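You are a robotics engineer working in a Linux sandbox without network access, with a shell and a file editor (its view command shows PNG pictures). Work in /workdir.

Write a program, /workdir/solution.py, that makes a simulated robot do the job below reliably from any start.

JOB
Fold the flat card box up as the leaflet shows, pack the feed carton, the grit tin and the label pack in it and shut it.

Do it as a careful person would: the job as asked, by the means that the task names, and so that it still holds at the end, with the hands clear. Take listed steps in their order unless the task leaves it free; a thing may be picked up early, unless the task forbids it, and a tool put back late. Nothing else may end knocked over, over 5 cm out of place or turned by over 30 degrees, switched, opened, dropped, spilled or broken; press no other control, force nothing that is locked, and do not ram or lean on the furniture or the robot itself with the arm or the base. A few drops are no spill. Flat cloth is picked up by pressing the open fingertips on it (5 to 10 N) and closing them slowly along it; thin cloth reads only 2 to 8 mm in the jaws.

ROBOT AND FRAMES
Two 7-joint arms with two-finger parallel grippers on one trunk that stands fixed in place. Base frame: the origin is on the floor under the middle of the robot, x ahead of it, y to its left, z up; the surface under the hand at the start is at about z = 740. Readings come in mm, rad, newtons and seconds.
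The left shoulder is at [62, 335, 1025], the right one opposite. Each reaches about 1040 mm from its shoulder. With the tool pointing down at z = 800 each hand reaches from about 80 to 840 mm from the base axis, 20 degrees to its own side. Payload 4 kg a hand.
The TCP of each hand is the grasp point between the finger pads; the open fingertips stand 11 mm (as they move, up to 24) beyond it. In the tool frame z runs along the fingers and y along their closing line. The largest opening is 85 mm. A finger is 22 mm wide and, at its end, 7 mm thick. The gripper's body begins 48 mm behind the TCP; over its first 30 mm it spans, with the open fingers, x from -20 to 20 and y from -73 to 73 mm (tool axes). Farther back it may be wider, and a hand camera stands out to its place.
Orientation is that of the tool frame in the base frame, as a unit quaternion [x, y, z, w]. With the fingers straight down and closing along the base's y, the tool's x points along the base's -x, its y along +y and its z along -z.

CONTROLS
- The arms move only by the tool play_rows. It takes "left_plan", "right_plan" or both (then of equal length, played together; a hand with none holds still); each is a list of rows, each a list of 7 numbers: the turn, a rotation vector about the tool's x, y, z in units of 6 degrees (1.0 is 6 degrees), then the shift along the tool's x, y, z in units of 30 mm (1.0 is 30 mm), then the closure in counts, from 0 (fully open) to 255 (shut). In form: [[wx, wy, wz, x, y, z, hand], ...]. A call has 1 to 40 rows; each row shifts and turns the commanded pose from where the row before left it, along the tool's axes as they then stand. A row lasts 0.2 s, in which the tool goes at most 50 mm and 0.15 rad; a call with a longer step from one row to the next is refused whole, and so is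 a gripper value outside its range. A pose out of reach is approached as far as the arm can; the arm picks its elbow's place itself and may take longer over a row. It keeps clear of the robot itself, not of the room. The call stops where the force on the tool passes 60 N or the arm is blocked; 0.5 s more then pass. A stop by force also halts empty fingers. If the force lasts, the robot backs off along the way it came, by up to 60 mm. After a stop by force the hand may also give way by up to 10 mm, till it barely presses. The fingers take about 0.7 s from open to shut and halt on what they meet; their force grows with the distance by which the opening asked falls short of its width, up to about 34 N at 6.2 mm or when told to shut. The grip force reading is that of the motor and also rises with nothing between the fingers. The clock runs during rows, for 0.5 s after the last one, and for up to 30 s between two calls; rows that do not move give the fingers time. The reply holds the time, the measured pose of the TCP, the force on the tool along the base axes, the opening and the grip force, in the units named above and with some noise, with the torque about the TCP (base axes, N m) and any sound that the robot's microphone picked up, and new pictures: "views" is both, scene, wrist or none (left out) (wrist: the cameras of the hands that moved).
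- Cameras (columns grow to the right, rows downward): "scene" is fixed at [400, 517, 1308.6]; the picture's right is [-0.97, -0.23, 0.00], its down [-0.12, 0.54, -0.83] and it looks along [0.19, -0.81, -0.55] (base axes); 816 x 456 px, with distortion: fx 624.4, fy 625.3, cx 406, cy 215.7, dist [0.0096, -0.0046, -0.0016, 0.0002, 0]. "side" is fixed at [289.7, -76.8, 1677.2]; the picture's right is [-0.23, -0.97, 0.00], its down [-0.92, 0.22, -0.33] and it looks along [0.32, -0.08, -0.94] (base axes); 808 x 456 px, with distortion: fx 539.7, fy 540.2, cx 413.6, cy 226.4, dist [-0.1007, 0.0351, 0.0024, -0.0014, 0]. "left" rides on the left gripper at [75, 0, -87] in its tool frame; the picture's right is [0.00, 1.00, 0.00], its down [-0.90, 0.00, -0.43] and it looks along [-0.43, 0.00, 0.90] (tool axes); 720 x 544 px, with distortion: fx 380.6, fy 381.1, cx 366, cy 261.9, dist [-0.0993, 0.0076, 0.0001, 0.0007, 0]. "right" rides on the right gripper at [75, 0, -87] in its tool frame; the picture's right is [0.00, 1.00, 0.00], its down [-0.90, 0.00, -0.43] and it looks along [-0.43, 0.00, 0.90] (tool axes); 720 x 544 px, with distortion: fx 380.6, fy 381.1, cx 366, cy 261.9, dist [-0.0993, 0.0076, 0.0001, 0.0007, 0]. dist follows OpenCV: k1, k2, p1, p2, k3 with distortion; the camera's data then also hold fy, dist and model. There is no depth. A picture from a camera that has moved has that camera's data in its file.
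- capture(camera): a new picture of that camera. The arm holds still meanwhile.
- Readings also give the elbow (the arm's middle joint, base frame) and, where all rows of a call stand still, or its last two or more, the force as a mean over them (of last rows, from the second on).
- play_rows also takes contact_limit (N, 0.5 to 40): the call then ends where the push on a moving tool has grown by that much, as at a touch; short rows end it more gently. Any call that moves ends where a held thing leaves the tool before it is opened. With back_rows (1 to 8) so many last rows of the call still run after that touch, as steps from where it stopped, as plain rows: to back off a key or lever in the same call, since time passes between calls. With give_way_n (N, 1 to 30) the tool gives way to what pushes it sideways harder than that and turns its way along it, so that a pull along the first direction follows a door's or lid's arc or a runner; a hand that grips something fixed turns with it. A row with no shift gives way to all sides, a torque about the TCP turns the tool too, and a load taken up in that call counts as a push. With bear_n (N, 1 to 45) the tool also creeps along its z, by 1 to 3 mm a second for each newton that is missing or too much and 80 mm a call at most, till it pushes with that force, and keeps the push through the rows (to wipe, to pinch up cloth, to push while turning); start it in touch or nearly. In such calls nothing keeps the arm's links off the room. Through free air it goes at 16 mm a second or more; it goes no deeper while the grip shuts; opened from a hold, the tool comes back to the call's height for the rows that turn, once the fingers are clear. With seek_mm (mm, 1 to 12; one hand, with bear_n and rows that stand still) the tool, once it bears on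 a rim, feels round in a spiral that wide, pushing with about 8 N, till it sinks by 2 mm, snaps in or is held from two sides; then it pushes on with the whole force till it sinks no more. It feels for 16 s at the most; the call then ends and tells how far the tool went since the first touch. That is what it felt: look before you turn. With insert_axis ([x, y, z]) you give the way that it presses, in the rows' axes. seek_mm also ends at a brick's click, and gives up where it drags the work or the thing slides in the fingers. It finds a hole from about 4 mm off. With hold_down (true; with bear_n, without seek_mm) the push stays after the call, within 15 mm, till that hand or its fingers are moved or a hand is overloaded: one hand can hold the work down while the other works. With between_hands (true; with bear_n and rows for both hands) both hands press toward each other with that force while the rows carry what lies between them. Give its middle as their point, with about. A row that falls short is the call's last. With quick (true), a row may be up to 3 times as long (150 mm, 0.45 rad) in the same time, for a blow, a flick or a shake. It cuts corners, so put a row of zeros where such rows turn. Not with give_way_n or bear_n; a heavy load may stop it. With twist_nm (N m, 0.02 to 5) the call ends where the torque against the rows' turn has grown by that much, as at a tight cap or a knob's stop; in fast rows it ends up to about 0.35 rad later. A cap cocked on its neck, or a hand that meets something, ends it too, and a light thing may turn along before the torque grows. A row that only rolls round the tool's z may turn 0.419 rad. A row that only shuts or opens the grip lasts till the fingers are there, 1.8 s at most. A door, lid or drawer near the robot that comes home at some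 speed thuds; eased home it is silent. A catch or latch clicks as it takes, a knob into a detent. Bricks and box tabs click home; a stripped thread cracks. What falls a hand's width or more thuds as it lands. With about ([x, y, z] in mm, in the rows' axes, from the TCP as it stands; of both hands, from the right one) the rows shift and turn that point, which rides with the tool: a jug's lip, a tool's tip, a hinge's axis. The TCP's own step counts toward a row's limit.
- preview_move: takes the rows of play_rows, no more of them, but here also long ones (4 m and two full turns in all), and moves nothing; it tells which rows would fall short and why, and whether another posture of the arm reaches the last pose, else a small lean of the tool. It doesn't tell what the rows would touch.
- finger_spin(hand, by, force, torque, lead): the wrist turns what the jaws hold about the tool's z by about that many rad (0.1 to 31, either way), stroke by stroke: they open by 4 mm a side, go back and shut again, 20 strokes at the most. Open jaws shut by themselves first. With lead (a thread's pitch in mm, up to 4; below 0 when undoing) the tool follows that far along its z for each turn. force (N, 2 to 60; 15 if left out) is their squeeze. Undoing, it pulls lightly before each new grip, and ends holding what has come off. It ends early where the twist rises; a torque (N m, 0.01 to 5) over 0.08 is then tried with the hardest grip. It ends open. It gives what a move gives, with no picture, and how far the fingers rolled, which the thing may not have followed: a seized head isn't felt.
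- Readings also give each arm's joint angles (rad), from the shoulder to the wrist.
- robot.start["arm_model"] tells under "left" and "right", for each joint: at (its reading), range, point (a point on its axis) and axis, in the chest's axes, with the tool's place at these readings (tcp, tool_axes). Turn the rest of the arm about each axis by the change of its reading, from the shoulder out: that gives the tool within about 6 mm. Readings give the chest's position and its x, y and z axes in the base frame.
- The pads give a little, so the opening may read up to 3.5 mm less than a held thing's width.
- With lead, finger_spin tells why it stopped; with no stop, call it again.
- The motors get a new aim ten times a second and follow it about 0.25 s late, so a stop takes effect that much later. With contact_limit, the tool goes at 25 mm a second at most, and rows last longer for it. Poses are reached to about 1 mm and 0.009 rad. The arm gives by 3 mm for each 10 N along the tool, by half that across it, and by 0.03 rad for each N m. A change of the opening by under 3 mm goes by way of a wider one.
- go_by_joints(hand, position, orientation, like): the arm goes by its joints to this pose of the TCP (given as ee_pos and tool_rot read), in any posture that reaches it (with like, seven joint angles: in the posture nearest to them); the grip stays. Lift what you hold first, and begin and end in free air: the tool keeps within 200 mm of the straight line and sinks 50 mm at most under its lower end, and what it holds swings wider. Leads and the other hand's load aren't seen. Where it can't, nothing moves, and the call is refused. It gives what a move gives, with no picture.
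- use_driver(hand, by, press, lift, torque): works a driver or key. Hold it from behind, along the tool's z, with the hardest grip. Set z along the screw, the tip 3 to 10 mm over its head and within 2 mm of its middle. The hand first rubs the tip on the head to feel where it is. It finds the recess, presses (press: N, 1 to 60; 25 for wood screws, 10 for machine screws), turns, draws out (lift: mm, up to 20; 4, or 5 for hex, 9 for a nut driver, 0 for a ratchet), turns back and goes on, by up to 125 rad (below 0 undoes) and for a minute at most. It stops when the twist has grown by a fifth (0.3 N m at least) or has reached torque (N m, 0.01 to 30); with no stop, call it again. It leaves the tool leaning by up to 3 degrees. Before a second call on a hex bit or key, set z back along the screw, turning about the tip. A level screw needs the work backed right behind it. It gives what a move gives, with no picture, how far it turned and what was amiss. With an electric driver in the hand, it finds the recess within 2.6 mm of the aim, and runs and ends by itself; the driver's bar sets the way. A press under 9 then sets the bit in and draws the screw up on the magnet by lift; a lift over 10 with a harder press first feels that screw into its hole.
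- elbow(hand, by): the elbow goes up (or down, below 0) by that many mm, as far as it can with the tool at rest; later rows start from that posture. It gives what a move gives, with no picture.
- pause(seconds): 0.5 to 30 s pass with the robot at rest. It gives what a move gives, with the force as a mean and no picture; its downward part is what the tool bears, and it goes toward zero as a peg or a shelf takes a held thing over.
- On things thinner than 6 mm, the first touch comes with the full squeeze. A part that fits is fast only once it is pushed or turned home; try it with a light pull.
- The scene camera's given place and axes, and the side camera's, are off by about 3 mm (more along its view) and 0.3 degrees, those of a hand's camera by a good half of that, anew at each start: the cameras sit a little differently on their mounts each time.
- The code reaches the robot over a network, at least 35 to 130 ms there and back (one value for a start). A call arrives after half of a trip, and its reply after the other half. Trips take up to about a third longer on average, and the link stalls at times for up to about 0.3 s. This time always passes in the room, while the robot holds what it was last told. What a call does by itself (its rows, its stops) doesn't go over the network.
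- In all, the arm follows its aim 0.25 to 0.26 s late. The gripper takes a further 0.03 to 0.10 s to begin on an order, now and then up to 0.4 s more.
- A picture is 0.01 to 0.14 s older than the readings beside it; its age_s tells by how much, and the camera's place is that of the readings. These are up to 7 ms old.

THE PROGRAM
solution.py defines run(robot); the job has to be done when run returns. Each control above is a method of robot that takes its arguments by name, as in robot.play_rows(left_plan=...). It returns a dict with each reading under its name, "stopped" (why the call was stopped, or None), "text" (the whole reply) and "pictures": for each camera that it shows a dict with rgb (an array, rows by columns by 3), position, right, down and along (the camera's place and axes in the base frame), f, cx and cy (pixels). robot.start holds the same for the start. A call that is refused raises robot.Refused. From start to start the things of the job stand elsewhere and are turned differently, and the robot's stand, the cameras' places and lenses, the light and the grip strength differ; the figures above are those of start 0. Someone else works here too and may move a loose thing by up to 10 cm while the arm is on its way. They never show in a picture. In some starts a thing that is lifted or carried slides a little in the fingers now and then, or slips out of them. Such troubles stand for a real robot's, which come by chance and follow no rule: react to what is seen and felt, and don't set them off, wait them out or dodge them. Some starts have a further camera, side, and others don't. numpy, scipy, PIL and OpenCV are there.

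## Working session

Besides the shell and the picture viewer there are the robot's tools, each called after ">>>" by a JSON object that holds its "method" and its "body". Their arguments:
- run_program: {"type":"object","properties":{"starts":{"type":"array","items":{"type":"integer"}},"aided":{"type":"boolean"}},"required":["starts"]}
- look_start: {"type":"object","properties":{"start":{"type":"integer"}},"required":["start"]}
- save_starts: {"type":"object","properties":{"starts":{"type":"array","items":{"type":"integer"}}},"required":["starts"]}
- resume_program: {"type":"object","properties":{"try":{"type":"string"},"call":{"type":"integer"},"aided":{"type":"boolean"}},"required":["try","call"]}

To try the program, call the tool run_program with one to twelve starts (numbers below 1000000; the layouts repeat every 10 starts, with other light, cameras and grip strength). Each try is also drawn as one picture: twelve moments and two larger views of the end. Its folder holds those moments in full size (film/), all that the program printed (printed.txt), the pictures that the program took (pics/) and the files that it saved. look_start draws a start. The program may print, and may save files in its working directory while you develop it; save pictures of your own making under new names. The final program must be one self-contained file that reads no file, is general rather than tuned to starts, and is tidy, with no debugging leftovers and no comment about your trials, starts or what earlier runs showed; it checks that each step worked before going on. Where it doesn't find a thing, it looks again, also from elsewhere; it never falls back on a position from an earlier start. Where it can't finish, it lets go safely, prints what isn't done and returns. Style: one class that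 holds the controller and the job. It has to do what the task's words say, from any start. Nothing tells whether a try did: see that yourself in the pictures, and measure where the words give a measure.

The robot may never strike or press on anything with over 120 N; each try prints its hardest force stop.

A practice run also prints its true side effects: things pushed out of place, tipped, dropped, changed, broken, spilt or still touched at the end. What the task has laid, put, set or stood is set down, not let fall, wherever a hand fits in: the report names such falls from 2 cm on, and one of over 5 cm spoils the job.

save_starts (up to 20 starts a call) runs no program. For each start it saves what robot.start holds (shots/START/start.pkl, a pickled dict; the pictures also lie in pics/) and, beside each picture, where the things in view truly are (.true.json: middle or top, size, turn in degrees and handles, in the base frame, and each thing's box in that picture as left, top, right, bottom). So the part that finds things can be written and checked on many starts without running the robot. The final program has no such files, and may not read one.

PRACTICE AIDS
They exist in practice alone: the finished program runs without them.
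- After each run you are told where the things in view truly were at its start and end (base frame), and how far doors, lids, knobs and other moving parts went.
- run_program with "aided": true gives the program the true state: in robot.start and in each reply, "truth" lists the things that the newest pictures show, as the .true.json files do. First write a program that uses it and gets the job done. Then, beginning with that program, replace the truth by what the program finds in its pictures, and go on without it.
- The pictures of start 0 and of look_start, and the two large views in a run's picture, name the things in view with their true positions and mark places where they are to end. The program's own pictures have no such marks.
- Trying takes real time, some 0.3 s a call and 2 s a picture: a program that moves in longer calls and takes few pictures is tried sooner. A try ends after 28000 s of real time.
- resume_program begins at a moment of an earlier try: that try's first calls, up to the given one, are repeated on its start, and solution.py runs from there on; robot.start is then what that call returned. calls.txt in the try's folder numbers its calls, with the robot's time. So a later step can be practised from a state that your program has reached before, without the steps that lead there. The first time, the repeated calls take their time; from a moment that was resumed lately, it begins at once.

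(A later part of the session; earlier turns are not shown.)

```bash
        rolling += [self.jaws_between(point(0, -69, 28), point(0, -66.5 + 29 * cos(a) + 1.5 * sin(a), 57 - 29 * sin(a) + 1.5 * cos(a)))
                    for a in (-15, 0, *range(10, 71, 10))]
        self.move(hand, *[pose for pose in rolling for _ in range(2)], step=15)
        self.move(hand, *[self.jaws_at((0, y, z), gap, 0) for y, z, gap in ((-73, 32, 22), (-73, 32, 28), (-73, 32, 34), (-74, 24, 40), (-74, 12, 44))], step=15)
        self.move(hand, *[self.jaws_at((0, -73.5, 15.4 - gap / 10), gap, 0) for gap in (34, 28, 24, 20, 16, 12, 8, 0) for _ in range(3)])
        self.move(hand, *[self.jaws_at((0, -74, z), 14, 0) for z in (15.4, 15.4, 15.4, 22)])
        for across in (0, 35, -35):
            self.press_tabs(hand, across)
            if self.clicks >= 2:
                break
        self.move(hand, *[self.here(hand)._replace(gap=35)] * 3, shifted(self.here(hand), 70 * Z)._replace(gap=35))
        self.state.update({"front wall": 90, "wall top": 85, "inner wall": 95, "near front ear": 90, "far front ear": 90})
        self.look(hand, "front wall")
        if self.state["front wall"] < 80 or self.clicks < 2:
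            raise Setback("its tabs haven't clicked home")

    def press_tabs(self, hand, across):
        """With the double wall between the jaws, leans the hand over till its palm bears on the wall's top."""
        def at(height, tilt=55, gap=14, y=-67.0):
            return Pose(point(across + 0.2 * (tilt - 55) + 11 * cos(tilt), y, height + 11 * sin(tilt)), down(0, tilt), X, gap)

        self.move(hand, *[at(20, tilt) for tilt in (15, 30, 45, 55) if down(0, tilt)[0] >= self.here(hand).along[0] - 0.1], at(14))
        self.set_gap(hand, 7.5)
        for height in range(13, -15, -3):
            self.move(hand, at(height, gap=7.5, y=-67.5))
            if self.force(hand)[2] > 45 or self.clicks >= 2:
                break
        self.set_gap(hand, 20)
        self.move(hand, at(22, y=-68.3, gap=20), step=10)

    def hold_front_wall(self, lean, force):
        if self.holder != (self.front, force):
            self.let_go()
            self.park(*HANDS)
            self.look(self.front)
            self.hold(self.front, point(0, -66 + 2 * (lean < 50), WALL_TOP), lean, force)

    def hold_lid(self):
        self.make_room("wings")
        if self.holder != (self.front, 38):
            self.let_go()
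            self.park(*HANDS)
            self.look(self.front)
            self.move(self.back, self.lookout(self.back, 340))
            self.hold(self.front, point(0, 160, CARD), 22, 38)

    def fold_wing(self, name):
        wing, out, hand = name + " wing", X if name == "far" else -X, self.back
        self.hold_lid()
        self.look(hand, wing)
        crease = 77 * out + point(0, 210, 1.5)
        if self.state[wing] < 14:
            self.lift_edge(hand, crease, out, 41, down(-10), X)
            self.state[wing] = 25
        self.overbend(hand, crease, out, 41, down(-10), X, np.clip(self.state[wing] - 25, 0, 50), 165, 3)
        self.state[wing] = 96
        self.look(hand, wing)
        if self.state[wing] < 88:
            raise Setback(f"it stands at {self.state[wing]:.0f} degrees only")

    def fold_flap(self):
        hand, crease = self.back, point(0, 253.5, 1.5)
        self.hold_lid()
        self.look(hand, "flap")
        if self.state["flap"] < 14:
            self.lift_edge(hand, crease, Y, 41, -Z, Y)
        self.overbend(hand, crease, Y, 41, -Z, Y, 0, 116)
        self.state["flap"] = 58
        self.look(hand, "flap")
        if self.state["flap"] < 40:
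            raise Setback(f"it stands at {self.state['flap']:.0f} degrees only")
E
cat > src/h_job.py <<'E'

    # ------------------------------------------------------------------ the job

    def steps(self):
        """The job's steps in their order: what each does, its method and that method's arguments."""
        steps = [("finding the box and the things", self.survey)]
        steps += [(f"folding the {name} side", self.fold_side, name) for name in ("near", "far")]
        steps += [(f"folding the {name} front ear", self.fold_ear, name, "front") for name in ("near", "far")]
        steps += [("folding the inner wall", self.fold_inner_wall), ("locking the front wall", self.fold_front_wall)]
        steps += [(f"folding the {name} back ear", self.fold_ear, name, "back") for name in ("near", "far")]
        steps += [(f"folding the {name} wing", self.fold_wing, name) for name in ("far", "near")]
        steps += [("folding the lid's flap", self.fold_flap)]
        return steps

    def attempt(self, name, method, *arguments):
        """Tries a step a few times, taking the hands away after each setback."""
        for _ in range(4):
            try:
                method(*arguments)
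                return True
            except (Setback, self.robot.Refused) as setback:
                print(f"Setback in {name}: {setback}")
                self.retreat()
        return False

    def run(self):
        steps = self.steps()
        while steps and self.attempt(*steps[0]):
            steps.pop(0)
        print("Not done: " + "; ".join(step[0] for step in steps) if steps else "The box is folded, packed and shut.")


def run(robot):
    BoxPacker(robot).run()
E
cat > dev/harness.py <<'E'


# ---------------------------------------------------------------- DEV HARNESS
import pickle, base64, zlib, time, traceback
np.set_printoptions(precision=1, suppress=True, linewidth=220)
class Spy:
    def __init__(s, r): s._r=r; s.start=r.start; s.Refused=r.Refused; s.n=0; s.truth={}; s.log=open('log.txt','w'); s.take(r.start); s.t=0
    def take(s, r):
        for t in r.get('truth') or []: s.truth[t['name']]=t
    def __getattr__(s, k):
        f=getattr(s._r,k)
        def g(**kw):
            s.n+=1; r=f(**kw); s.take(r); s.t=r.get('t',s.t)
            for l in r['text'].split('\n'):
                if l and not l.startswith(('t:','left_','right_','chest','left joints','right joints')) and k!='capture': s.say('   !',l[:160])
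            return r
        return g
    def say(s,*a): print(s.n,*a,file=s.log,flush=True)
class Dev(BoxPacker):
    def tname(s,p):
        p=p.replace('near','left' if s.mirror>0 else 'right').replace('far','right' if s.mirror>0 else 'left').replace('wing','lid wing')
        return 'flat card box '+('lid flap' if p=='flap' else p)
    def report(s,tag):
        T=s.robot.truth; S=s.state; out=''
        if 'flat card box' in T:
            t=T['flat card box']; e=(s.frame()[0]-t['centre'])@s.frame()[1]
            out+=f" err {e[0]:.1f} {e[1]:.1f} yaw {(S['box','yaw']-t['yaw']+180)%360-180:.1f}"
        for p in PANELS:
            t=T.get(s.tname(p),{}).get('now')
            if S[p]>3 or (t or 0)>3: out+=f" {''.join(w[0] for w in p.split())}{'l' if p=='flap' else ''}={S[p]:.0f}"+(f"/{t:.0f}" if t is not None else '')
        s.robot.say(tag,np.array([S['box',k] for k in ('x','y','yaw')]),out)
    def fit(s,*a,**k):
        s.q=super().fit(*a,**k); return s.q
    def find_box(s,v,*c):
        r=super().find_box(v,*c); s.report(f"look {v['hand'][0]} {c} {r} q{s.q:.2f}"); return r
    def locate(s,thing,*a,**k):
        s.q=-1; r=super().locate(thing,*a,**k); S=s.state; t=s.robot.truth.get(thing)
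        s.robot.say('locate',thing,r,f'q{s.q:.2f}',np.array([S[thing,k] for k in ('x','y','z','yaw')]),t and (t['centre'],t['yaw'],t.get('tilt')),(s.frame(thing)[0]-s.frame()[0])@s.frame()[1]); return r
    def follow(s,hand,goals,*a,**k):
        import sys
        f=sys._getframe(1)
        while f.f_code.co_name in ('move','follow','set_gap'): f=f.f_back
        try: return super().follow(hand,goals,*a,**k)
        finally:
            if goals:
                o=[h for h in HANDS if h!=hand][0]
                s.robot.say(f"  {f.f_code.co_name} {hand[0]} tip{s.here(hand).tip} d{(s.measured(hand)[0]-goals[-1][0])@s.frame()[1]} F{s.force(hand)} g{s.reading[hand+'_finger_gap']}"+(f" oF{s.force(o)}" if s.holder and s.holder[0]==o else ''))
    def choose_place(s,stage):
        p=super().choose_place(stage)
        if p is not None: print(s.robot.n,'place',stage,p)
        s.robot.say('place',stage,p); return p
    def attempt(s,name,method,*a):
        d={k:v for k,v in s.__dict__.items() if k not in('robot','reading')}
        open(f'state_{s.robot.n:04d}.txt','w').write(base64.b64encode(zlib.compress(pickle.dumps((name,d)))).decode())
        print(s.robot.n,f'{s.robot.t:.0f}s',name); s.robot.say('=====',name)
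        r=super().attempt(name,method,*a); s.report('end')
        if name.startswith('finding'): s.robot.say('cal',s.state['table'],[np.array([s.state[h,i]*(1 if i<3 else 10) for i in range(6)]) for h in HANDS]); cv2.imwrite('relief.png',np.dstack([s.ground*255,np.clip(s.heights(['box',*s.found],0)*3,0,255),s.relief]).astype(np.uint8))
        return r
    def retreat(s):
        s.robot.say('RETREAT',traceback.format_exc()[-200:].split('\n')[-2]); print('  at call',s.robot.n); super().retreat()
    def steps(s):
        st=super().steps(); names=[x[0] for x in st]
        a=names.index(s.first) if getattr(s,'first',None) else 0
        b=[i for i,n in enumerate(names) if UNTIL and UNTIL in n]
        return st[a:b[0]+1 if b else None]
def run(robot):
    d=Dev(Spy(robot))
    if STATE:
        name,dd=pickle.loads(zlib.decompress(base64.b64decode(STATE))); d.__dict__.update(dd); d.first=name
    t=time.process_time()
    d.run(); print('calls',d.robot.n,'t',d.robot.t,'cpu',round(time.process_time()-t))
E
cat > build.py <<'E'
import sys,glob
# build.py [final] [state=path] [until=name] [extra=file]
o=dict(a.split('=',1) if '=' in a else (a,1) for a in sys.argv[1:])
s=''.join(open(f).read() for f in sorted(glob.glob('/workdir/src/*.py')))
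if 'final' not in o:
    s+=open('/workdir/dev/harness.py').read()+f"\nSTATE={open(o['state']).read() if 'state' in o else ''!r}\nUNTIL={o.get('until','')!r}\n"
    if 'extra' in o: s+=open(o['extra']).read()
open('/workdir/solution.py','w').write(s); compile(s,'solution.py','exec'); print(len(s.split('\n')),'lines')
E
python3 build.py until=finding; grep -h '"name"' -r shots/1/pics/000_side.true.json | head -0; python3 -c "
from tab import truth
print(list(truth(1)))"
```

```text
1050 lines
['flat card box', 'feed carton', 'flat card box inside', 'grit tin', 'label pack', 'flat card box front wall', 'flat card box wall top', 'flat card box inner wall', 'flat card box left front ear', 'flat card box left side', 'flat card box right front ear', 'flat card box right side', 'flat card box back wall', 'flat card box left back ear', 'flat card box lid flap', 'flat card box right back ear']
```

>>> {"method": "run_program", "body": {"starts": [0,1,2,3,4,5,6,7,8,9], "aided": true}}

```text
start 0: the program ran to its end; ended at 45 s after 17 calls; force stops 0; side effects: none; picture: runs/049_start0/film.png
truly, at the start (base frame, mm): flat card box middle [523.0, -253.0, 741.0], turned -3.0 degrees; feed carton middle [643.0, 53.0, 749.0], turned 148.0 degrees; flat card box inside top [523.0, -251.0, 743.0], turned -3.0 degrees; grit tin middle [704.0, -104.0, 749.0], turned -10.0 degrees; label pack middle [714.0, -265.0, 749.0], turned -71.0 degrees; flat card box left front ear middle [412.0, -345.0, 741.0], turned to -0.0 degrees (shut 90.0, open 0.0); flat card box left side middle [417.0, -248.0, 741.0], turned to -0.0 degrees (shut 90.0, open 0.0); flat card box front wall middle [518.0, -349.0, 741.0], turned to -0.0 degrees (shut 90.0, open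 0.0); flat card box wall top middle [517.0, -377.0, 741.0], turned to -0.0 degrees (shut 90.0, open 0.0); flat card box inner wall middle [516.0, -404.0, 741.0], turned to 0.0 degrees (shut 90.0, open 0.0); flat card box lid flap middle [536.0, 20.0, 741.0], turned to 0.0 degrees (shut 90.0, open 0.0); flat card box left lid wing middle [437.0, -58.0, 741.0], turned to 0.0 degrees (shut 90.0, open 0.0); flat card box left back ear middle [422.0, -152.0, 741.0], turned to 0.0 degrees (shut 90.0, open 0.0); flat card box right front ear middle [624.0, -355.0, 741.0], turned to -0.0 degrees (shut 90.0, open 0.0); flat card box lid middle [532.0, -66.0, 741.0], turned to -0.0 degrees (shut 90.0, open 0.0); flat card box back wall middle [528.0, -157.0, 741.0], turned to -0.0 degrees (shut 90.0, open 0.0)
truly, at the end (base frame, mm): flat card box middle [523.0, -253.0, 741.0], turned -3.0 degrees; feed carton middle [643.0, 53.0, 749.0], turned 148.0 degrees; flat card box inside top [523.0, -251.0, 743.0], turned -3.0 degrees; grit tin middle [704.0, -104.0, 749.0], turned -10.0 degrees; label pack middle [714.0, -265.0, 749.0], turned -71.0 degrees; flat card box lid flap middle [536.0, 20.0, 741.0], turned to -0.0 degrees (shut 90.0, open 0.0); flat card box left lid wing middle [437.0, -58.0, 742.0], turned to 0.0 degrees (shut 90.0, open 0.0); flat card box inner wall middle [516.0, -404.0, 742.0], turned to -0.0 degrees (shut 90.0, open 0.0); flat card box lid middle [532.0, -66.0, 742.0], turned to -0.0 degrees (shut 90.0, open 0.0); flat card box wall top middle [517.0, -377.0, 742.0], turned to -0.0 degrees (shut 90.0, open 0.0); flat card box left front ear middle [412.0, -345.0, 742.0], turned to -0.0 degrees (shut 90.0, open 0.0); flat card box front wall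 middle [518.0, -349.0, 742.0], turned to 0.0 degrees (shut 90.0, open 0.0); flat card box left back ear middle [422.0, -152.0, 742.0], turned to 0.0 degrees (shut 90.0, open 0.0); flat card box back wall middle [528.0, -157.0, 742.0], turned to 0.0 degrees (shut 90.0, open 0.0); flat card box right lid wing middle [628.0, -68.0, 742.0], turned to 0.0 degrees (shut 90.0, open 0.0); flat card box left side middle [417.0, -248.0, 742.0], turned to 0.0 degrees (shut 90.0, open 0.0)
truly, parts that move: flat card box left front ear turns from 90 (shut) to 0 (open) degrees: -0 at the start, -0 to -0 on the way, -0 at the end; flat card box left side turns from 90 (shut) to 0 (open) degrees: -0 at the start, -0 to -0 on the way, 0 at the end; flat card box front wall turns from 90 (shut) to 0 (open) degrees: -0 at the start, -0 to -0 on the way, 0 at the end; flat card box wall top turns from 90 (shut) to 0 (open) degrees: -0 at the start, -0 to -0 on the way, -0 at the end; flat card box inner wall turns from 90 (shut) to 0 (open) degrees: 0 at the start, 0 to 0 on the way, -0 at the end; flat card box lid flap turns from 90 (shut) to 0 (open) degrees: 0 at the start, 0 to 0 on the way, -0 at the end; flat card box left lid wing turns from 90 (shut) to 0 (open) degrees: 0 at the start, 0 to 0 on the way, 0 at the end; flat card box left back ear turns from 90 (shut) to 0 (open) degrees: 0 at the start, 0 to 0 on the way, 0 at the end
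0 0s finding the box and the things
The box is folded, packed and shut.
calls 17 t 44.6 cpu 3

start 1: the program ran to its end; ended at 45 s after 19 calls; force stops 0; side effects: none; picture: runs/049_start1/film.png
truly, at the start (base frame, mm): flat card box middle [533.0, -49.0, 741.0], turned 9.0 degrees; feed carton middle [764.0, 108.0, 749.0], turned 61.0 degrees; flat card box inside top [533.0, -47.0, 743.0], turned 9.0 degrees; grit tin middle [709.0, 216.0, 749.0], turned 13.0 degrees; label pack middle [724.0, -26.0, 749.0], turned -91.0 degrees; flat card box front wall middle [549.0, -144.0, 741.0], turned to -0.0 degrees (shut 90.0, open 0.0); flat card box wall top middle [553.0, -171.0, 741.0], turned to -0.0 degrees (shut 90.0, open 0.0); flat card box inner wall middle [557.0, -199.0, 741.0], turned to 0.0 degrees (shut 90.0, open 0.0); flat card box left front ear middle [444.0, -162.0, 741.0], turned to -0.0 degrees (shut 90.0, open 0.0); flat card box left side middle [428.0, -66.0, 741.0], turned to -0.0 degrees (shut 90.0, open 0.0); flat card box right front ear middle [653.0, -128.0, 741.0], turned to -0.0 degrees (shut 90.0, open 0.0); flat card box right side middle [638.0, -32.0, 741.0], turned to -0.0 degrees (shut 90.0, open 0.0); flat card box back wall middle [518.0, 46.0, 741.0], turned to -0.0 degrees (shut 90.0, open 0.0); flat card box left back ear middle [413.0, 29.0, 741.0], turned to 0.0 degrees (shut 90.0, open 0.0); flat card box lid flap middle [490.0, 221.0, 741.0], turned to 0.0 degrees (shut 90.0, open 0.0); flat card box right back ear middle [623.0, 63.0, 741.0], turned to 0.0 degrees (shut 90.0, open 0.0)
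truly, at the end (base frame, mm): flat card box middle [533.0, -49.0, 741.0], turned 9.0 degrees; feed carton middle [764.0, 108.0, 749.0], turned 61.0 degrees; flat card box inside top [533.0, -47.0, 743.0], turned 9.0 degrees; grit tin middle [709.0, 216.0, 749.0], turned 13.0 degrees; label pack middle [724.0, -26.0, 749.0], turned -91.0 degrees; flat card box left lid wing middle [409.0, 124.0, 742.0], turned to 0.0 degrees (shut 90.0, open 0.0); flat card box lid flap middle [490.0, 221.0, 741.0], turned to -0.0 degrees (shut 90.0, open 0.0); flat card box inner wall middle [557.0, -199.0, 742.0], turned to -0.0 degrees (shut 90.0, open 0.0); flat card box wall top middle [553.0, -171.0, 742.0], turned to -0.0 degrees (shut 90.0, open 0.0); flat card box lid middle [503.0, 136.0, 742.0], turned to -0.0 degrees (shut 90.0, open 0.0); flat card box left front ear middle [444.0, -162.0, 742.0], turned to -0.0 degrees (shut 90.0, open 0.0); flat card box front wall middle [548.0, -144.0, 742.0], turned to 0.0 degrees (shut 90.0, open 0.0); flat card box left back ear middle [413.0, 29.0, 742.0], turned to 0.0 degrees (shut 90.0, open 0.0); flat card box back wall middle [518.0, 46.0, 742.0], turned to 0.0 degrees (shut 90.0, open 0.0); flat card box right lid wing middle [597.0, 154.0, 742.0], turned to 0.0 degrees (shut 90.0, open 0.0); flat card box left side middle [428.0, -66.0, 742.0], turned to 0.0 degrees (shut 90.0, open 0.0)
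truly, parts that move: flat card box front wall turns from 90 (shut) to 0 (open) degrees: -0 at the start, -0 to -0 on the way, 0 at the end; flat card box wall top turns from 90 (shut) to 0 (open) degrees: -0 at the start, -0 to -0 on the way, -0 at the end; flat card box inner wall turns from 90 (shut) to 0 (open) degrees: 0 at the start, 0 to 0 on the way, -0 at the end; flat card box left front ear turns from 90 (shut) to 0 (open) degrees: -0 at the start, -0 to -0 on the way, -0 at the end; flat card box left side turns from 90 (shut) to 0 (open) degrees: -0 at the start, -0 to -0 on the way, 0 at the end; flat card box right front ear turns from 90 (shut) to 0 (open) degrees: -0 at the start, -0 to -0 on the way, -0 at the end; flat card box right side turns from 90 (shut) to 0 (open) degrees: -0 at the start, -0 to -0 on the way, 0 at the end; flat card box back wall turns from 90 (shut) to 0 (open) degrees: -0 at the start, -0 to -0 on the way, 0 at the end
0 0s finding the box and the things
The box is folded, packed and shut.
calls 19 t 45.4 cpu 4

start 2: the program ran to its end; ended at 47 s after 18 calls; force stops 0; side effects: none; picture: runs/049_start2/film.png
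truly, at the start (base frame, mm): flat card box middle [658.0, -100.0, 741.0], turned -178.0 degrees; feed carton middle [669.0, 166.0, 749.0], turned 99.0 degrees; flat card box inside top [658.0, -102.0, 743.0], turned -178.0 degrees; grit tin middle [774.0, 182.0, 749.0], turned 176.0 degrees; label pack middle [832.0, 28.0, 749.0], turned 89.0 degrees; flat card box right back ear middle [554.0, -199.0, 741.0], turned to 0.0 degrees (shut 90.0, open 0.0); flat card box right lid wing middle [568.0, -293.0, 741.0], turned to 0.0 degrees (shut 90.0, open 0.0); flat card box right side middle [551.0, -103.0, 741.0], turned to -0.0 degrees (shut 90.0, open 0.0); flat card box lid middle [663.0, -288.0, 741.0], turned to 0.0 degrees (shut 90.0, open 0.0); flat card box back wall middle [660.0, -197.0, 741.0], turned to -0.0 degrees (shut 90.0, open 0.0); flat card box inner wall middle [653.0, 51.0, 741.0], turned to 0.0 degrees (shut 90.0, open 0.0); flat card box right front ear middle [549.0, -6.0, 741.0], turned to -0.0 degrees (shut 90.0, open 0.0); flat card box lid flap middle [666.0, -374.0, 741.0], turned to 0.0 degrees (shut 90.0, open 0.0); flat card box wall top middle [654.0, 24.0, 741.0], turned to -0.0 degrees (shut 90.0, open 0.0); flat card box front wall middle [655.0, -4.0, 741.0], turned to -0.0 degrees (shut 90.0, open 0.0); flat card box left lid wing middle [759.0, -288.0, 741.0], turned to 0.0 degrees (shut 90.0, open 0.0)
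truly, at the end (base frame, mm): flat card box middle [658.0, -100.0, 741.0], turned -178.0 degrees; feed carton middle [669.0, 166.0, 749.0], turned 99.0 degrees; flat card box inside top [658.0, -102.0, 743.0], turned -178.0 degrees; grit tin middle [774.0, 182.0, 749.0], turned 176.0 degrees; label pack middle [832.0, 28.0, 749.0], turned 89.0 degrees; flat card box inner wall middle [653.0, 51.0, 741.0], turned to -0.0 degrees (shut 90.0, open 0.0); flat card box right lid wing middle [568.0, -293.0, 741.0], turned to 0.0 degrees (shut 90.0, open 0.0); flat card box lid flap middle [666.0, -374.0, 741.0], turned to -0.0 degrees (shut 90.0, open 0.0); flat card box wall top middle [654.0, 24.0, 741.0], turned to -0.0 degrees (shut 90.0, open 0.0); flat card box right front ear middle [549.0, -6.0, 742.0], turned to -0.0 degrees (shut 90.0, open 0.0); flat card box lid middle [663.0, -287.0, 741.0], turned to -0.0 degrees (shut 90.0, open 0.0); flat card box front wall middle [655.0, -4.0, 741.0], turned to 0.0 degrees (shut 90.0, open 0.0); flat card box right back ear middle [555.0, -199.0, 742.0], turned to 0.0 degrees (shut 90.0, open 0.0); flat card box back wall middle [661.0, -196.0, 741.0], turned to 0.0 degrees (shut 90.0, open 0.0); flat card box left lid wing middle [759.0, -288.0, 741.0], turned to 0.0 degrees (shut 90.0, open 0.0); flat card box right side middle [552.0, -103.0, 742.0], turned to 0.0 degrees (shut 90.0, open 0.0)
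truly, parts that move: flat card box right back ear turns from 90 (shut) to 0 (open) degrees: 0 at the start, 0 to 0 on the way, 0 at the end; flat card box right lid wing turns from 90 (shut) to 0 (open) degrees: 0 at the start, 0 to 0 on the way, 0 at the end; flat card box right side turns from 90 (shut) to 0 (open) degrees: -0 at the start, -0 to -0 on the way, 0 at the end; flat card box lid turns from 90 (shut) to 0 (open) degrees: 0 at the start, 0 to 0 on the way, -0 at the end; flat card box back wall turns from 90 (shut) to 0 (open) degrees: -0 at the start, -0 to -0 on the way, 0 at the end; flat card box inner wall turns from 90 (shut) to 0 (open) degrees: 0 at the start, 0 to 0 on the way, -0 at the end; flat card box right front ear turns from 90 (shut) to 0 (open) degrees: -0 at the start, -0 to -0 on the way, -0 at the end; flat card box lid flap turns from 90 (shut) to 0 (open) degrees: 0 at the start, 0 to 0 on the way, -0 at the end
0 0s finding the box and the things
The box is folded, packed and shut.
calls 18 t 46.8 cpu 4

start 3: the program ran to its end; ended at 49 s after 18 calls; force stops 0; side effects: none; picture: runs/049_start3/film.png
truly, at the start (base frame, mm): flat card box middle [645.0, -249.0, 741.0], turned -176.0 degrees; feed carton middle [709.0, 132.0, 749.0], turned 33.0 degrees; flat card box inside top [645.0, -250.0, 743.0], turned -176.0 degrees; grit tin middle [650.0, 24.0, 749.0], turned 1.0 degrees; label pack middle [797.0, -161.0, 749.0], turned 92.0 degrees; flat card box right back ear middle [545.0, -351.0, 741.0], turned to 0.0 degrees (shut 90.0, open 0.0); flat card box right side middle [539.0, -255.0, 741.0], turned to -0.0 degrees (shut 90.0, open 0.0); flat card box right lid wing middle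 [562.0, -445.0, 741.0], turned to 0.0 degrees (shut 90.0, open 0.0); flat card box back wall middle [651.0, -345.0, 741.0], turned to -0.0 degrees (shut 90.0, open 0.0); flat card box lid middle [657.0, -436.0, 741.0], turned to 0.0 degrees (shut 90.0, open 0.0); flat card box right front ear middle [533.0, -158.0, 741.0], turned to -0.0 degrees (shut 90.0, open 0.0); flat card box front wall middle [639.0, -153.0, 741.0], turned to -0.0 degrees (shut 90.0, open 0.0); flat card box inner wall middle [636.0, -97.0, 741.0], turned to 0.0 degrees (shut 90.0, open 0.0); flat card box left back ear middle [757.0, -338.0, 741.0], turned to 0.0 degrees (shut 90.0, open 0.0); flat card box lid flap middle [662.0, -522.0, 741.0], turned to 0.0 degrees (shut 90.0, open 0.0); flat card box wall top middle [637.0, -125.0, 741.0], turned to -0.0 degrees (shut 90.0, open 0.0)
truly, at the end (base frame, mm): flat card box middle [646.0, -249.0, 741.0], turned -176.0 degrees; feed carton middle [709.0, 132.0, 749.0], turned 33.0 degrees; flat card box inside top [646.0, -250.0, 743.0], turned -176.0 degrees; grit tin middle [650.0, 24.0, 749.0], turned 1.0 degrees; label pack middle [797.0, -161.0, 749.0], turned 92.0 degrees; flat card box lid flap middle [663.0, -522.0, 741.0], turned to -0.0 degrees (shut 90.0, open 0.0); flat card box inner wall middle [636.0, -97.0, 741.0], turned to -0.0 degrees (shut 90.0, open 0.0); flat card box right lid wing middle [562.0, -444.0, 741.0], turned to 0.0 degrees (shut 90.0, open 0.0); flat card box wall top middle [638.0, -125.0, 741.0], turned to -0.0 degrees (shut 90.0, open 0.0); flat card box right front ear middle [534.0, -158.0, 742.0], turned to -0.0 degrees (shut 90.0, open 0.0); flat card box lid middle [657.0, -435.0, 741.0], turned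 to -0.0 degrees (shut 90.0, open 0.0); flat card box front wall middle [640.0, -152.0, 741.0], turned to 0.0 degrees (shut 90.0, open 0.0); purple t-shirt middle [564.0, -680.0, 770.0]; flat card box right back ear middle [546.0, -351.0, 742.0], turned to 0.0 degrees (shut 90.0, open 0.0); flat card box left lid wing middle [753.0, -432.0, 741.0], turned to 0.0 degrees (shut 90.0, open 0.0); flat card box back wall middle [652.0, -345.0, 741.0], turned to 0.0 degrees (shut 90.0, open 0.0)
truly, parts that move: flat card box right back ear turns from 90 (shut) to 0 (open) degrees: 0 at the start, 0 to 0 on the way, 0 at the end; flat card box right side turns from 90 (shut) to 0 (open) degrees: -0 at the start, -0 to -0 on the way, 0 at the end; flat card box right lid wing turns from 90 (shut) to 0 (open) degrees: 0 at the start, 0 to 0 on the way, 0 at the end; flat card box back wall turns from 90 (shut) to 0 (open) degrees: -0 at the start, -0 to -0 on the way, 0 at the end; flat card box lid turns from 90 (shut) to 0 (open) degrees: 0 at the start, 0 to 0 on the way, -0 at the end; flat card box right front ear turns from 90 (shut) to 0 (open) degrees: -0 at the start, -0 to -0 on the way, -0 at the end; flat card box front wall turns from 90 (shut) to 0 (open) degrees: -0 at the start, -0 to -0 on the way, 0 at the end; flat card box inner wall turns from 90 (shut) to 0 (open) degrees: 0 at the start, 0 to 0 on the way, -0 at the end
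0 0s finding the box and the things
The box is folded, packed and shut.
calls 18 t 49.1 cpu 4

start 4: the program ran to its end; ended at 46 s after 19 calls; force stops 0; side effects: none; picture: runs/049_start4/film.png
truly, at the start (base frame, mm): flat card box middle [608.0, -64.0, 741.0], turned 13.0 degrees; feed carton middle [746.0, 172.0, 749.0], turned 88.0 degrees; flat card box inside top [608.0, -62.0, 743.0], turned 13.0 degrees; grit tin middle [782.0, -36.0, 749.0], turned -80.0 degrees; label pack middle [676.0, -314.0, 749.0], turned -167.0 degrees; flat card box lid flap middle [547.0, 203.0, 741.0], turned to 0.0 degrees (shut 90.0, open 0.0); flat card box left front ear middle [527.0, -182.0, 741.0], turned to -0.0 degrees (shut 90.0, open 0.0); flat card box lid middle [566.0, 119.0, 741.0], turned to -0.0 degrees (shut 90.0, open 0.0); flat card box left lid wing middle [473.0, 100.0, 741.0], turned to 0.0 degrees (shut 90.0, open 0.0); flat card box right lid wing middle [659.0, 143.0, 741.0], turned to 0.0 degrees (shut 90.0, open 0.0); flat card box inner wall middle [642.0, -211.0, 741.0], turned to 0.0 degrees (shut 90.0, open 0.0); flat card box left side middle [505.0, -87.0, 741.0], turned to -0.0 degrees (shut 90.0, open 0.0); flat card box back wall middle [587.0, 30.0, 741.0], turned to -0.0 degrees (shut 90.0, open 0.0); flat card box wall top middle [636.0, -185.0, 741.0], turned to -0.0 degrees (shut 90.0, open 0.0); flat card box front wall middle [630.0, -157.0, 741.0], turned to -0.0 degrees (shut 90.0, open 0.0); flat card box left back ear middle [484.0, 6.0, 741.0], turned to 0.0 degrees (shut 90.0, open 0.0)
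truly, at the end (base frame, mm): flat card box middle [609.0, -64.0, 741.0], turned 13.0 degrees; feed carton middle [746.0, 172.0, 749.0], turned 88.0 degrees; flat card box inside top [608.0, -62.0, 743.0], turned 13.0 degrees; grit tin middle [782.0, -36.0, 749.0], turned -80.0 degrees; label pack middle [676.0, -314.0, 749.0], turned -167.0 degrees; flat card box left lid wing middle [473.0, 101.0, 741.0], turned to 0.0 degrees (shut 90.0, open 0.0); flat card box lid flap middle [547.0, 203.0, 741.0], turned to -0.0 degrees (shut 90.0, open 0.0); flat card box inner wall middle [643.0, -211.0, 742.0], turned to -0.0 degrees (shut 90.0, open 0.0); flat card box lid middle [567.0, 119.0, 741.0], turned to -0.0 degrees (shut 90.0, open 0.0); flat card box wall top middle [636.0, -185.0, 742.0], turned to -0.0 degrees (shut 90.0, open 0.0); flat card box left front ear middle [527.0, -182.0, 742.0], turned to -0.0 degrees (shut 90.0, open 0.0); flat card box front wall middle [630.0, -157.0, 741.0], turned to 0.0 degrees (shut 90.0, open 0.0); flat card box left back ear middle [484.0, 6.0, 742.0], turned to 0.0 degrees (shut 90.0, open 0.0); flat card box back wall middle [587.0, 30.0, 741.0], turned to 0.0 degrees (shut 90.0, open 0.0); flat card box right lid wing middle [659.0, 143.0, 741.0], turned to 0.0 degrees (shut 90.0, open 0.0); flat card box left side middle [505.0, -87.0, 742.0], turned to 0.0 degrees (shut 90.0, open 0.0)
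truly, parts that move: flat card box lid flap turns from 90 (shut) to 0 (open) degrees: 0 at the start, 0 to 0 on the way, -0 at the end; flat card box left front ear turns from 90 (shut) to 0 (open) degrees: -0 at the start, -0 to -0 on the way, -0 at the end; flat card box lid turns from 90 (shut) to 0 (open) degrees: -0 at the start, -0 to -0 on the way, -0 at the end; flat card box left lid wing turns from 90 (shut) to 0 (open) degrees: 0 at the start, 0 to 0 on the way, 0 at the end; flat card box right lid wing turns from 90 (shut) to 0 (open) degrees: 0 at the start, 0 to 0 on the way, 0 at the end; flat card box inner wall turns from 90 (shut) to 0 (open) degrees: 0 at the start, 0 to 0 on the way, -0 at the end; flat card box left side turns from 90 (shut) to 0 (open) degrees: -0 at the start, -0 to -0 on the way, 0 at the end; flat card box back wall turns from 90 (shut) to 0 (open) degrees: -0 at the start, -0 to -0 on the way, 0 at the end
0 0s finding the box and the things
The box is folded, packed and shut.
calls 19 t 46.0 cpu 4

start 5: the program ran to its end; ended at 44 s after 17 calls; force stops 0; side effects: none; picture: runs/049_start5/film.png
truly, at the start (base frame, mm): flat card box middle [512.0, -74.0, 741.0], turned -18.0 degrees; feed carton middle [727.0, 192.0, 749.0], turned 67.0 degrees; flat card box inside top [513.0, -72.0, 743.0], turned -18.0 degrees; grit tin middle [739.0, 82.0, 749.0], turned -93.0 degrees; label pack middle [630.0, -259.0, 749.0], turned -81.0 degrees; flat card box left lid wing middle [482.0, 137.0, 741.0], turned to 0.0 degrees (shut 90.0, open 0.0); flat card box left back ear middle [442.0, 50.0, 741.0], turned to 0.0 degrees (shut 90.0, open 0.0); flat card box lid middle [572.0, 104.0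, 741.0], turned to -0.0 degrees (shut 90.0, open 0.0); flat card box back wall middle [543.0, 17.0, 741.0], turned to -0.0 degrees (shut 90.0, open 0.0); flat card box front wall middle [482.0, -165.0, 741.0], turned to -0.0 degrees (shut 90.0, open 0.0); flat card box wall top middle [473.0, -192.0, 741.0], turned to -0.0 degrees (shut 90.0, open 0.0); flat card box left front ear middle [381.0, -133.0, 741.0], turned to -0.0 degrees (shut 90.0, open 0.0); flat card box inner wall middle [464.0, -218.0, 741.0], turned to 0.0 degrees (shut 90.0, open 0.0); flat card box lid flap middle [599.0, 186.0, 741.0], turned to 0.0 degrees (shut 90.0, open 0.0); flat card box left side middle [412.0, -40.0, 741.0], turned to -0.0 degrees (shut 90.0, open 0.0); flat card box right front ear middle [582.0, -200.0, 741.0], turned to -0.0 degrees (shut 90.0, open 0.0)
truly, at the end (base frame, mm): flat card box middle [513.0, -74.0, 741.0], turned -18.0 degrees; feed carton middle [727.0, 192.0, 749.0], turned 67.0 degrees; flat card box inside top [513.0, -72.0, 743.0], turned -18.0 degrees; grit tin middle [739.0, 82.0, 749.0], turned -93.0 degrees; label pack middle [630.0, -259.0, 749.0], turned -81.0 degrees; flat card box lid flap middle [599.0, 186.0, 741.0], turned to -0.0 degrees (shut 90.0, open 0.0); flat card box inner wall middle [465.0, -218.0, 742.0], turned to -0.0 degrees (shut 90.0, open 0.0); flat card box left lid wing middle [482.0, 137.0, 742.0], turned to 0.0 degrees (shut 90.0, open 0.0); flat card box wall top middle [473.0, -192.0, 742.0], turned to -0.0 degrees (shut 90.0, open 0.0); flat card box left front ear middle [381.0, -133.0, 742.0], turned to -0.0 degrees (shut 90.0, open 0.0); flat card box lid middle [572.0, 104.0, 742.0], turned to -0.0 degrees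 (shut 90.0, open 0.0); flat card box front wall middle [482.0, -165.0, 742.0], turned to 0.0 degrees (shut 90.0, open 0.0); flat card box left back ear middle [442.0, 50.0, 742.0], turned to 0.0 degrees (shut 90.0, open 0.0); flat card box back wall middle [543.0, 17.0, 742.0], turned to 0.0 degrees (shut 90.0, open 0.0); flat card box right lid wing middle [663.0, 77.0, 742.0], turned to 0.0 degrees (shut 90.0, open 0.0); flat card box left side middle [412.0, -40.0, 742.0], turned to 0.0 degrees (shut 90.0, open 0.0)
truly, parts that move: flat card box left lid wing turns from 90 (shut) to 0 (open) degrees: 0 at the start, 0 to 0 on the way, 0 at the end; flat card box left back ear turns from 90 (shut) to 0 (open) degrees: 0 at the start, 0 to 0 on the way, 0 at the end; flat card box lid turns from 90 (shut) to 0 (open) degrees: -0 at the start, -0 to -0 on the way, -0 at the end; flat card box back wall turns from 90 (shut) to 0 (open) degrees: -0 at the start, -0 to -0 on the way, 0 at the end; flat card box front wall turns from 90 (shut) to 0 (open) degrees: -0 at the start, -0 to -0 on the way, 0 at the end; flat card box wall top turns from 90 (shut) to 0 (open) degrees: -0 at the start, -0 to -0 on the way, -0 at the end; flat card box left front ear turns from 90 (shut) to 0 (open) degrees: -0 at the start, -0 to -0 on the way, -0 at the end; flat card box inner wall turns from 90 (shut) to 0 (open) degrees: 0 at the start, 0 to 0 on the way, -0 at the end
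0 0s finding the box and the things
The box is folded, packed and shut.
calls 17 t 43.6 cpu 4

start 6: the program ran to its end; ended at 46 s after 18 calls; force stops 0; side effects: none; picture: runs/049_start6/film.png
truly, at the start (base frame, mm): flat card box middle [601.0, 90.0, 741.0], turned 172.0 degrees; feed carton middle [792.0, 202.0, 749.0], turned -114.0 degrees; flat card box inside top [601.0, 88.0, 743.0], turned 172.0 degrees; grit tin middle [810.0, -68.0, 749.0], turned -93.0 degrees; label pack middle [732.0, -230.0, 749.0], turned -55.0 degrees; flat card box inner wall middle [624.0, 240.0, 741.0], turned to 0.0 degrees (shut 90.0, open 0.0); flat card box right front ear middle [511.0, 202.0, 741.0], turned to -0.0 degrees (shut 90.0, open 0.0); flat card box wall top middle [620.0, 212.0, 741.0], turned to -0.0 degrees (shut 90.0, open 0.0); red tray middle [590.0, 465.0, 760.0], turned -90.0 degrees; flat card box front wall middle [615.0, 185.0, 741.0], turned to -0.0 degrees (shut 90.0, open 0.0); flat card box lid flap middle [561.0, -181.0, 741.0], turned to 0.0 degrees (shut 90.0, open 0.0); flat card box right lid wing middle [479.0, -85.0, 741.0], turned to 0.0 degrees (shut 90.0, open 0.0); flat card box lid middle [574.0, -96.0, 741.0], turned to 0.0 degrees (shut 90.0, open 0.0); flat card box right side middle [496.0, 105.0, 741.0], turned to -0.0 degrees (shut 90.0, open 0.0); flat card box left front ear middle [720.0, 171.0, 741.0], turned to -0.0 degrees (shut 90.0, open 0.0); flat card box left lid wing middle [668.0, -113.0, 741.0], turned to 0.0 degrees (shut 90.0, open 0.0)
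truly, at the end (base frame, mm): flat card box middle [601.0, 90.0, 741.0], turned 172.0 degrees; feed carton middle [792.0, 202.0, 749.0], turned -114.0 degrees; flat card box inside top [601.0, 88.0, 743.0], turned 172.0 degrees; grit tin middle [810.0, -68.0, 749.0], turned -93.0 degrees; label pack middle [732.0, -230.0, 749.0], turned -55.0 degrees; flat card box lid flap middle [561.0, -181.0, 741.0], turned to -0.0 degrees (shut 90.0, open 0.0); flat card box right lid wing middle [479.0, -85.0, 741.0], turned to 0.0 degrees (shut 90.0, open 0.0); flat card box inner wall middle [624.0, 240.0, 742.0], turned to -0.0 degrees (shut 90.0, open 0.0); flat card box lid middle [574.0, -96.0, 741.0], turned to -0.0 degrees (shut 90.0, open 0.0); flat card box wall top middle [620.0, 212.0, 742.0], turned to -0.0 degrees (shut 90.0, open 0.0); flat card box right front ear middle [511.0, 202.0, 742.0], turned to -0.0 degrees (shut 90.0, open 0.0); flat card box front wall middle [615.0, 185.0, 742.0], turned to 0.0 degrees (shut 90.0, open 0.0); flat card box right back ear middle [483.0, 10.0, 742.0], turned to 0.0 degrees (shut 90.0, open 0.0); red tray middle [590.0, 465.0, 760.0], turned -90.0 degrees; flat card box back wall middle [587.0, -6.0, 741.0], turned to 0.0 degrees (shut 90.0, open 0.0); flat card box left lid wing middle [668.0, -113.0, 741.0], turned to 0.0 degrees (shut 90.0, open 0.0)
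truly, parts that move: flat card box inner wall turns from 90 (shut) to 0 (open) degrees: 0 at the start, 0 to 0 on the way, -0 at the end; flat card box right front ear turns from 90 (shut) to 0 (open) degrees: -0 at the start, -0 to -0 on the way, -0 at the end; flat card box wall top turns from 90 (shut) to 0 (open) degrees: -0 at the start, -0 to -0 on the way, -0 at the end; flat card box front wall turns from 90 (shut) to 0 (open) degrees: -0 at the start, -0 to -0 on the way, 0 at the end; flat card box lid flap turns from 90 (shut) to 0 (open) degrees: 0 at the start, 0 to 0 on the way, -0 at the end; flat card box right lid wing turns from 90 (shut) to 0 (open) degrees: 0 at the start, 0 to 0 on the way, 0 at the end; flat card box lid turns from 90 (shut) to 0 (open) degrees: 0 at the start, 0 to 0 on the way, -0 at the end; flat card box right side turns from 90 (shut) to 0 (open) degrees: -0 at the start, -0 to -0 on the way, 0 at the end
0 0s finding the box and the things
The box is folded, packed and shut.
calls 18 t 45.5 cpu 4

start 7: the program ran to its end; ended at 46 s after 19 calls; force stops 0; side effects: none; picture: runs/049_start7/film.png
truly, at the start (base frame, mm): flat card box middle [576.0, -68.0, 741.0], turned 175.0 degrees; feed carton middle [691.0, 177.0, 749.0], turned 178.0 degrees; flat card box inside top [575.0, -70.0, 743.0], turned 175.0 degrees; grit tin middle [774.0, -88.0, 749.0], turned -1.0 degrees; label pack middle [791.0, 111.0, 749.0], turned 71.0 degrees; flat card box inner wall middle [590.0, 83.0, 741.0], turned to 0.0 degrees (shut 90.0, open 0.0); flat card box right front ear middle [479.0, 39.0, 741.0], turned to -0.0 degrees (shut 90.0, open 0.0); flat card box wall top middle [587.0, 56.0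, 741.0], turned to -0.0 degrees (shut 90.0, open 0.0); flat card box front wall middle [584.0, 28.0, 741.0], turned to -0.0 degrees (shut 90.0, open 0.0); flat card box right lid wing middle [463.0, -249.0, 741.0], turned to 0.0 degrees (shut 90.0, open 0.0); flat card box lid middle [558.0, -254.0, 741.0], turned to 0.0 degrees (shut 90.0, open 0.0); flat card box right back ear middle [461.0, -153.0, 741.0], turned to 0.0 degrees (shut 90.0, open 0.0); flat card box back wall middle [567.0, -164.0, 741.0], turned to -0.0 degrees (shut 90.0, open 0.0); red tray middle [590.0, 415.0, 760.0], turned -90.0 degrees; flat card box lid flap middle [550.0, -340.0, 741.0], turned to 0.0 degrees (shut 90.0, open 0.0); flat card box left lid wing middle [653.0, -266.0, 741.0], turned to 0.0 degrees (shut 90.0, open 0.0)
truly, at the end (base frame, mm): flat card box middle [576.0, -68.0, 741.0], turned 175.0 degrees; feed carton middle [691.0, 177.0, 749.0], turned 178.0 degrees; flat card box inside top [575.0, -70.0, 743.0], turned 175.0 degrees; grit tin middle [774.0, -88.0, 749.0], turned -1.0 degrees; label pack middle [791.0, 111.0, 749.0], turned 71.0 degrees; flat card box lid flap middle [550.0, -340.0, 741.0], turned to -0.0 degrees (shut 90.0, open 0.0); flat card box right lid wing middle [463.0, -249.0, 742.0], turned to 0.0 degrees (shut 90.0, open 0.0); flat card box inner wall middle [590.0, 83.0, 741.0], turned to -0.0 degrees (shut 90.0, open 0.0); flat card box lid middle [558.0, -254.0, 742.0], turned to -0.0 degrees (shut 90.0, open 0.0); flat card box right front ear middle [479.0, 39.0, 742.0], turned to -0.0 degrees (shut 90.0, open 0.0); flat card box wall top middle [587.0, 56.0, 742.0], turned to -0.0 degrees (shut 90.0, open 0.0); flat card box front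 wall middle [584.0, 28.0, 741.0], turned to 0.0 degrees (shut 90.0, open 0.0); flat card box right back ear middle [461.0, -153.0, 742.0], turned to 0.0 degrees (shut 90.0, open 0.0); flat card box left lid wing middle [653.0, -266.0, 742.0], turned to 0.0 degrees (shut 90.0, open 0.0); flat card box back wall middle [567.0, -164.0, 742.0], turned to 0.0 degrees (shut 90.0, open 0.0); flat card box right side middle [470.0, -58.0, 742.0], turned to 0.0 degrees (shut 90.0, open 0.0)
truly, parts that move: flat card box inner wall turns from 90 (shut) to 0 (open) degrees: 0 at the start, 0 to 0 on the way, -0 at the end; flat card box right front ear turns from 90 (shut) to 0 (open) degrees: -0 at the start, -0 to -0 on the way, -0 at the end; flat card box wall top turns from 90 (shut) to 0 (open) degrees: -0 at the start, -0 to -0 on the way, -0 at the end; flat card box front wall turns from 90 (shut) to 0 (open) degrees: -0 at the start, -0 to -0 on the way, 0 at the end; flat card box right lid wing turns from 90 (shut) to 0 (open) degrees: 0 at the start, 0 to 0 on the way, 0 at the end; flat card box lid turns from 90 (shut) to 0 (open) degrees: 0 at the start, 0 to 0 on the way, -0 at the end; flat card box right back ear turns from 90 (shut) to 0 (open) degrees: 0 at the start, 0 to 0 on the way, 0 at the end; flat card box back wall turns from 90 (shut) to 0 (open) degrees: -0 at the start, -0 to -0 on the way, 0 at the end
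0 0s finding the box and the things
The box is folded, packed and shut.
calls 19 t 46.2 cpu 3

start 8: the program ran to its end; ended at 47 s after 19 calls; force stops 0; side effects: none; picture: runs/049_start8/film.png
truly, at the start (base frame, mm): flat card box middle [543.0, -9.0, 741.0], turned 179.0 degrees; feed carton middle [729.0, 120.0, 749.0], turned 158.0 degrees; flat card box inside top [543.0, -11.0, 743.0], turned 179.0 degrees; grit tin middle [748.0, 40.0, 749.0], turned 23.0 degrees; label pack middle [741.0, -59.0, 749.0], turned 75.0 degrees; flat card box inner wall middle [545.0, 143.0, 741.0], turned to 0.0 degrees (shut 90.0, open 0.0); flat card box right back ear middle [435.0, -103.0, 741.0], turned to 0.0 degrees (shut 90.0, open 0.0); flat card box wall top middle [545.0, 115.0, 741.0], turned to -0.0 degrees (shut 90.0, open 0.0); flat card box right lid wing middle [444.0, -198.0, 741.0], turned to 0.0 degrees (shut 90.0, open 0.0); flat card box right front ear middle [438.0, 90.0, 741.0], turned to -0.0 degrees (shut 90.0, open 0.0); flat card box back wall middle [541.0, -105.0, 741.0], turned to -0.0 degrees (shut 90.0, open 0.0); flat card box front wall middle [544.0, 87.0, 741.0], turned to -0.0 degrees (shut 90.0, open 0.0); flat card box lid middle [540.0, -196.0, 741.0], turned to 0.0 degrees (shut 90.0, open 0.0); flat card box right side middle [437.0, -7.0, 741.0], turned to -0.0 degrees (shut 90.0, open 0.0); flat card box lid flap middle [539.0, -283.0, 741.0], turned to 0.0 degrees (shut 90.0, open 0.0); flat card box left front ear middle [650.0, 87.0, 741.0], turned to -0.0 degrees (shut 90.0, open 0.0)
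truly, at the end (base frame, mm): flat card box middle [543.0, -9.0, 741.0], turned 179.0 degrees; feed carton middle [729.0, 120.0, 749.0], turned 158.0 degrees; flat card box inside top [543.0, -11.0, 743.0], turned 179.0 degrees; grit tin middle [748.0, 40.0, 749.0], turned 23.0 degrees; label pack middle [741.0, -59.0, 749.0], turned 75.0 degrees; flat card box right lid wing middle [444.0, -198.0, 742.0], turned to 0.0 degrees (shut 90.0, open 0.0); flat card box lid flap middle [539.0, -283.0, 742.0], turned to -0.0 degrees (shut 90.0, open 0.0); flat card box inner wall middle [545.0, 142.0, 742.0], turned to -0.0 degrees (shut 90.0, open 0.0); flat card box wall top middle [544.0, 115.0, 742.0], turned to -0.0 degrees (shut 90.0, open 0.0); flat card box right front ear middle [438.0, 90.0, 742.0], turned to -0.0 degrees (shut 90.0, open 0.0); flat card box lid middle [540.0, -196.0, 742.0], turned to 0.0 degrees (shut 90.0, open 0.0); flat card box front wall middle [544.0, 87.0, 742.0], turned to 0.0 degrees (shut 90.0, open 0.0); flat card box right back ear middle [435.0, -103.0, 742.0], turned to 0.0 degrees (shut 90.0, open 0.0); flat card box back wall middle [541.0, -105.0, 741.0], turned to 0.0 degrees (shut 90.0, open 0.0); flat card box left lid wing middle [635.0, -201.0, 742.0], turned to 0.0 degrees (shut 90.0, open 0.0); flat card box right side middle [436.0, -8.0, 742.0], turned to 0.0 degrees (shut 90.0, open 0.0)
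truly, parts that move: flat card box inner wall turns from 90 (shut) to 0 (open) degrees: 0 at the start, 0 to 0 on the way, -0 at the end; flat card box right back ear turns from 90 (shut) to 0 (open) degrees: 0 at the start, 0 to 0 on the way, 0 at the end; flat card box wall top turns from 90 (shut) to 0 (open) degrees: -0 at the start, -0 to -0 on the way, -0 at the end; flat card box right lid wing turns from 90 (shut) to 0 (open) degrees: 0 at the start, 0 to 0 on the way, 0 at the end; flat card box right front ear turns from 90 (shut) to 0 (open) degrees: -0 at the start, -0 to -0 on the way, -0 at the end; flat card box back wall turns from 90 (shut) to 0 (open) degrees: -0 at the start, -0 to -0 on the way, 0 at the end; flat card box front wall turns from 90 (shut) to 0 (open) degrees: -0 at the start, -0 to -0 on the way, 0 at the end; flat card box lid turns from 90 (shut) to 0 (open) degrees: 0 at the start, 0 to 0 on the way, 0 at the end
0 0s finding the box and the things
The box is folded, packed and shut.
calls 19 t 46.5 cpu 4

start 9: the program ran to its end; ended at 45 s after 18 calls; force stops 0; side effects: none; picture: runs/049_start9/film.png
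truly, at the start (base frame, mm): flat card box middle [470.0, 14.0, 741.0], turned -179.0 degrees; feed carton middle [697.0, 65.0, 749.0], turned 150.0 degrees; flat card box inside top [470.0, 12.0, 743.0], turned -179.0 degrees; grit tin middle [661.0, -39.0, 749.0], turned -87.0 degrees; label pack middle [702.0, -180.0, 749.0], turned -69.0 degrees; flat card box inner wall middle [466.0, 165.0, 741.0], turned to 0.0 degrees (shut 90.0, open 0.0); flat card box wall top middle [467.0, 138.0, 741.0], turned to -0.0 degrees (shut 90.0, open 0.0); flat card box front wall middle [467.0, 110.0, 741.0], turned to -0.0 degrees (shut 90.0, open 0.0); flat card box lid flap middle [476.0, -260.0, 741.0], turned to 0.0 degrees (shut 90.0, open 0.0); flat card box left front ear middle [573.0, 114.0, 741.0], turned to -0.0 degrees (shut 90.0, open 0.0); flat card box lid middle [474.0, -173.0, 741.0], turned to 0.0 degrees (shut 90.0, open 0.0); red tray middle [490.0, 365.0, 760.0], turned -90.0 degrees; flat card box left lid wing middle [570.0, -174.0, 741.0], turned to 0.0 degrees (shut 90.0, open 0.0); flat card box right lid wing middle [379.0, -179.0, 741.0], turned to 0.0 degrees (shut 90.0, open 0.0); flat card box right front ear middle [361.0, 109.0, 741.0], turned to -0.0 degrees (shut 90.0, open 0.0); flat card box back wall middle [472.0, -83.0, 741.0], turned to -0.0 degrees (shut 90.0, open 0.0)
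truly, at the end (base frame, mm): flat card box middle [470.0, 14.0, 742.0], turned -179.0 degrees; feed carton middle [697.0, 65.0, 749.0], turned 150.0 degrees; flat card box inside top [470.0, 12.0, 743.0], turned -179.0 degrees; grit tin middle [661.0, -39.0, 749.0], turned -87.0 degrees; label pack middle [702.0, -180.0, 749.0], turned -69.0 degrees; flat card box right lid wing middle [379.0, -179.0, 741.0], turned to 0.0 degrees (shut 90.0, open 0.0); flat card box lid flap middle [476.0, -260.0, 741.0], turned to -0.0 degrees (shut 90.0, open 0.0); flat card box inner wall middle [466.0, 165.0, 741.0], turned to -0.0 degrees (shut 90.0, open 0.0); flat card box wall top middle [467.0, 138.0, 741.0], turned to -0.0 degrees (shut 90.0, open 0.0); flat card box right front ear middle [361.0, 109.0, 742.0], turned to -0.0 degrees (shut 90.0, open 0.0); flat card box lid middle [474.0, -173.0, 741.0], turned to 0.0 degrees (shut 90.0, open 0.0); flat card box front wall middle [467.0, 110.0, 741.0], turned to 0.0 degrees (shut 90.0, open 0.0); flat card box right back ear middle [366.0, -85.0, 742.0], turned to 0.0 degrees (shut 90.0, open 0.0); flat card box back wall middle [472.0, -82.0, 742.0], turned to -0.0 degrees (shut 90.0, open 0.0); red tray middle [490.0, 365.0, 760.0], turned -90.0 degrees; flat card box left lid wing middle [570.0, -174.0, 741.0], turned to 0.0 degrees (shut 90.0, open 0.0)
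truly, parts that move: flat card box inner wall turns from 90 (shut) to 0 (open) degrees: 0 at the start, 0 to 0 on the way, -0 at the end; flat card box wall top turns from 90 (shut) to 0 (open) degrees: -0 at the start, -0 to -0 on the way, -0 at the end; flat card box front wall turns from 90 (shut) to 0 (open) degrees: -0 at the start, -0 to -0 on the way, 0 at the end; flat card box lid flap turns from 90 (shut) to 0 (open) degrees: 0 at the start, 0 to 0 on the way, -0 at the end; flat card box left front ear turns from 90 (shut) to 0 (open) degrees: -0 at the start, -0 to -0 on the way, -0 at the end; flat card box lid turns from 90 (shut) to 0 (open) degrees: 0 at the start, 0 to 0 on the way, 0 at the end; flat card box left lid wing turns from 90 (shut) to 0 (open) degrees: 0 at the start, 0 to 0 on the way, 0 at the end; flat card box right lid wing turns from 90 (shut) to 0 (open) degrees: 0 at the start, 0 to 0 on the way, 0 at the end
0 0s finding the box and the things
The box is folded, packed and shut.
calls 18 t 45.2 cpu 4
```

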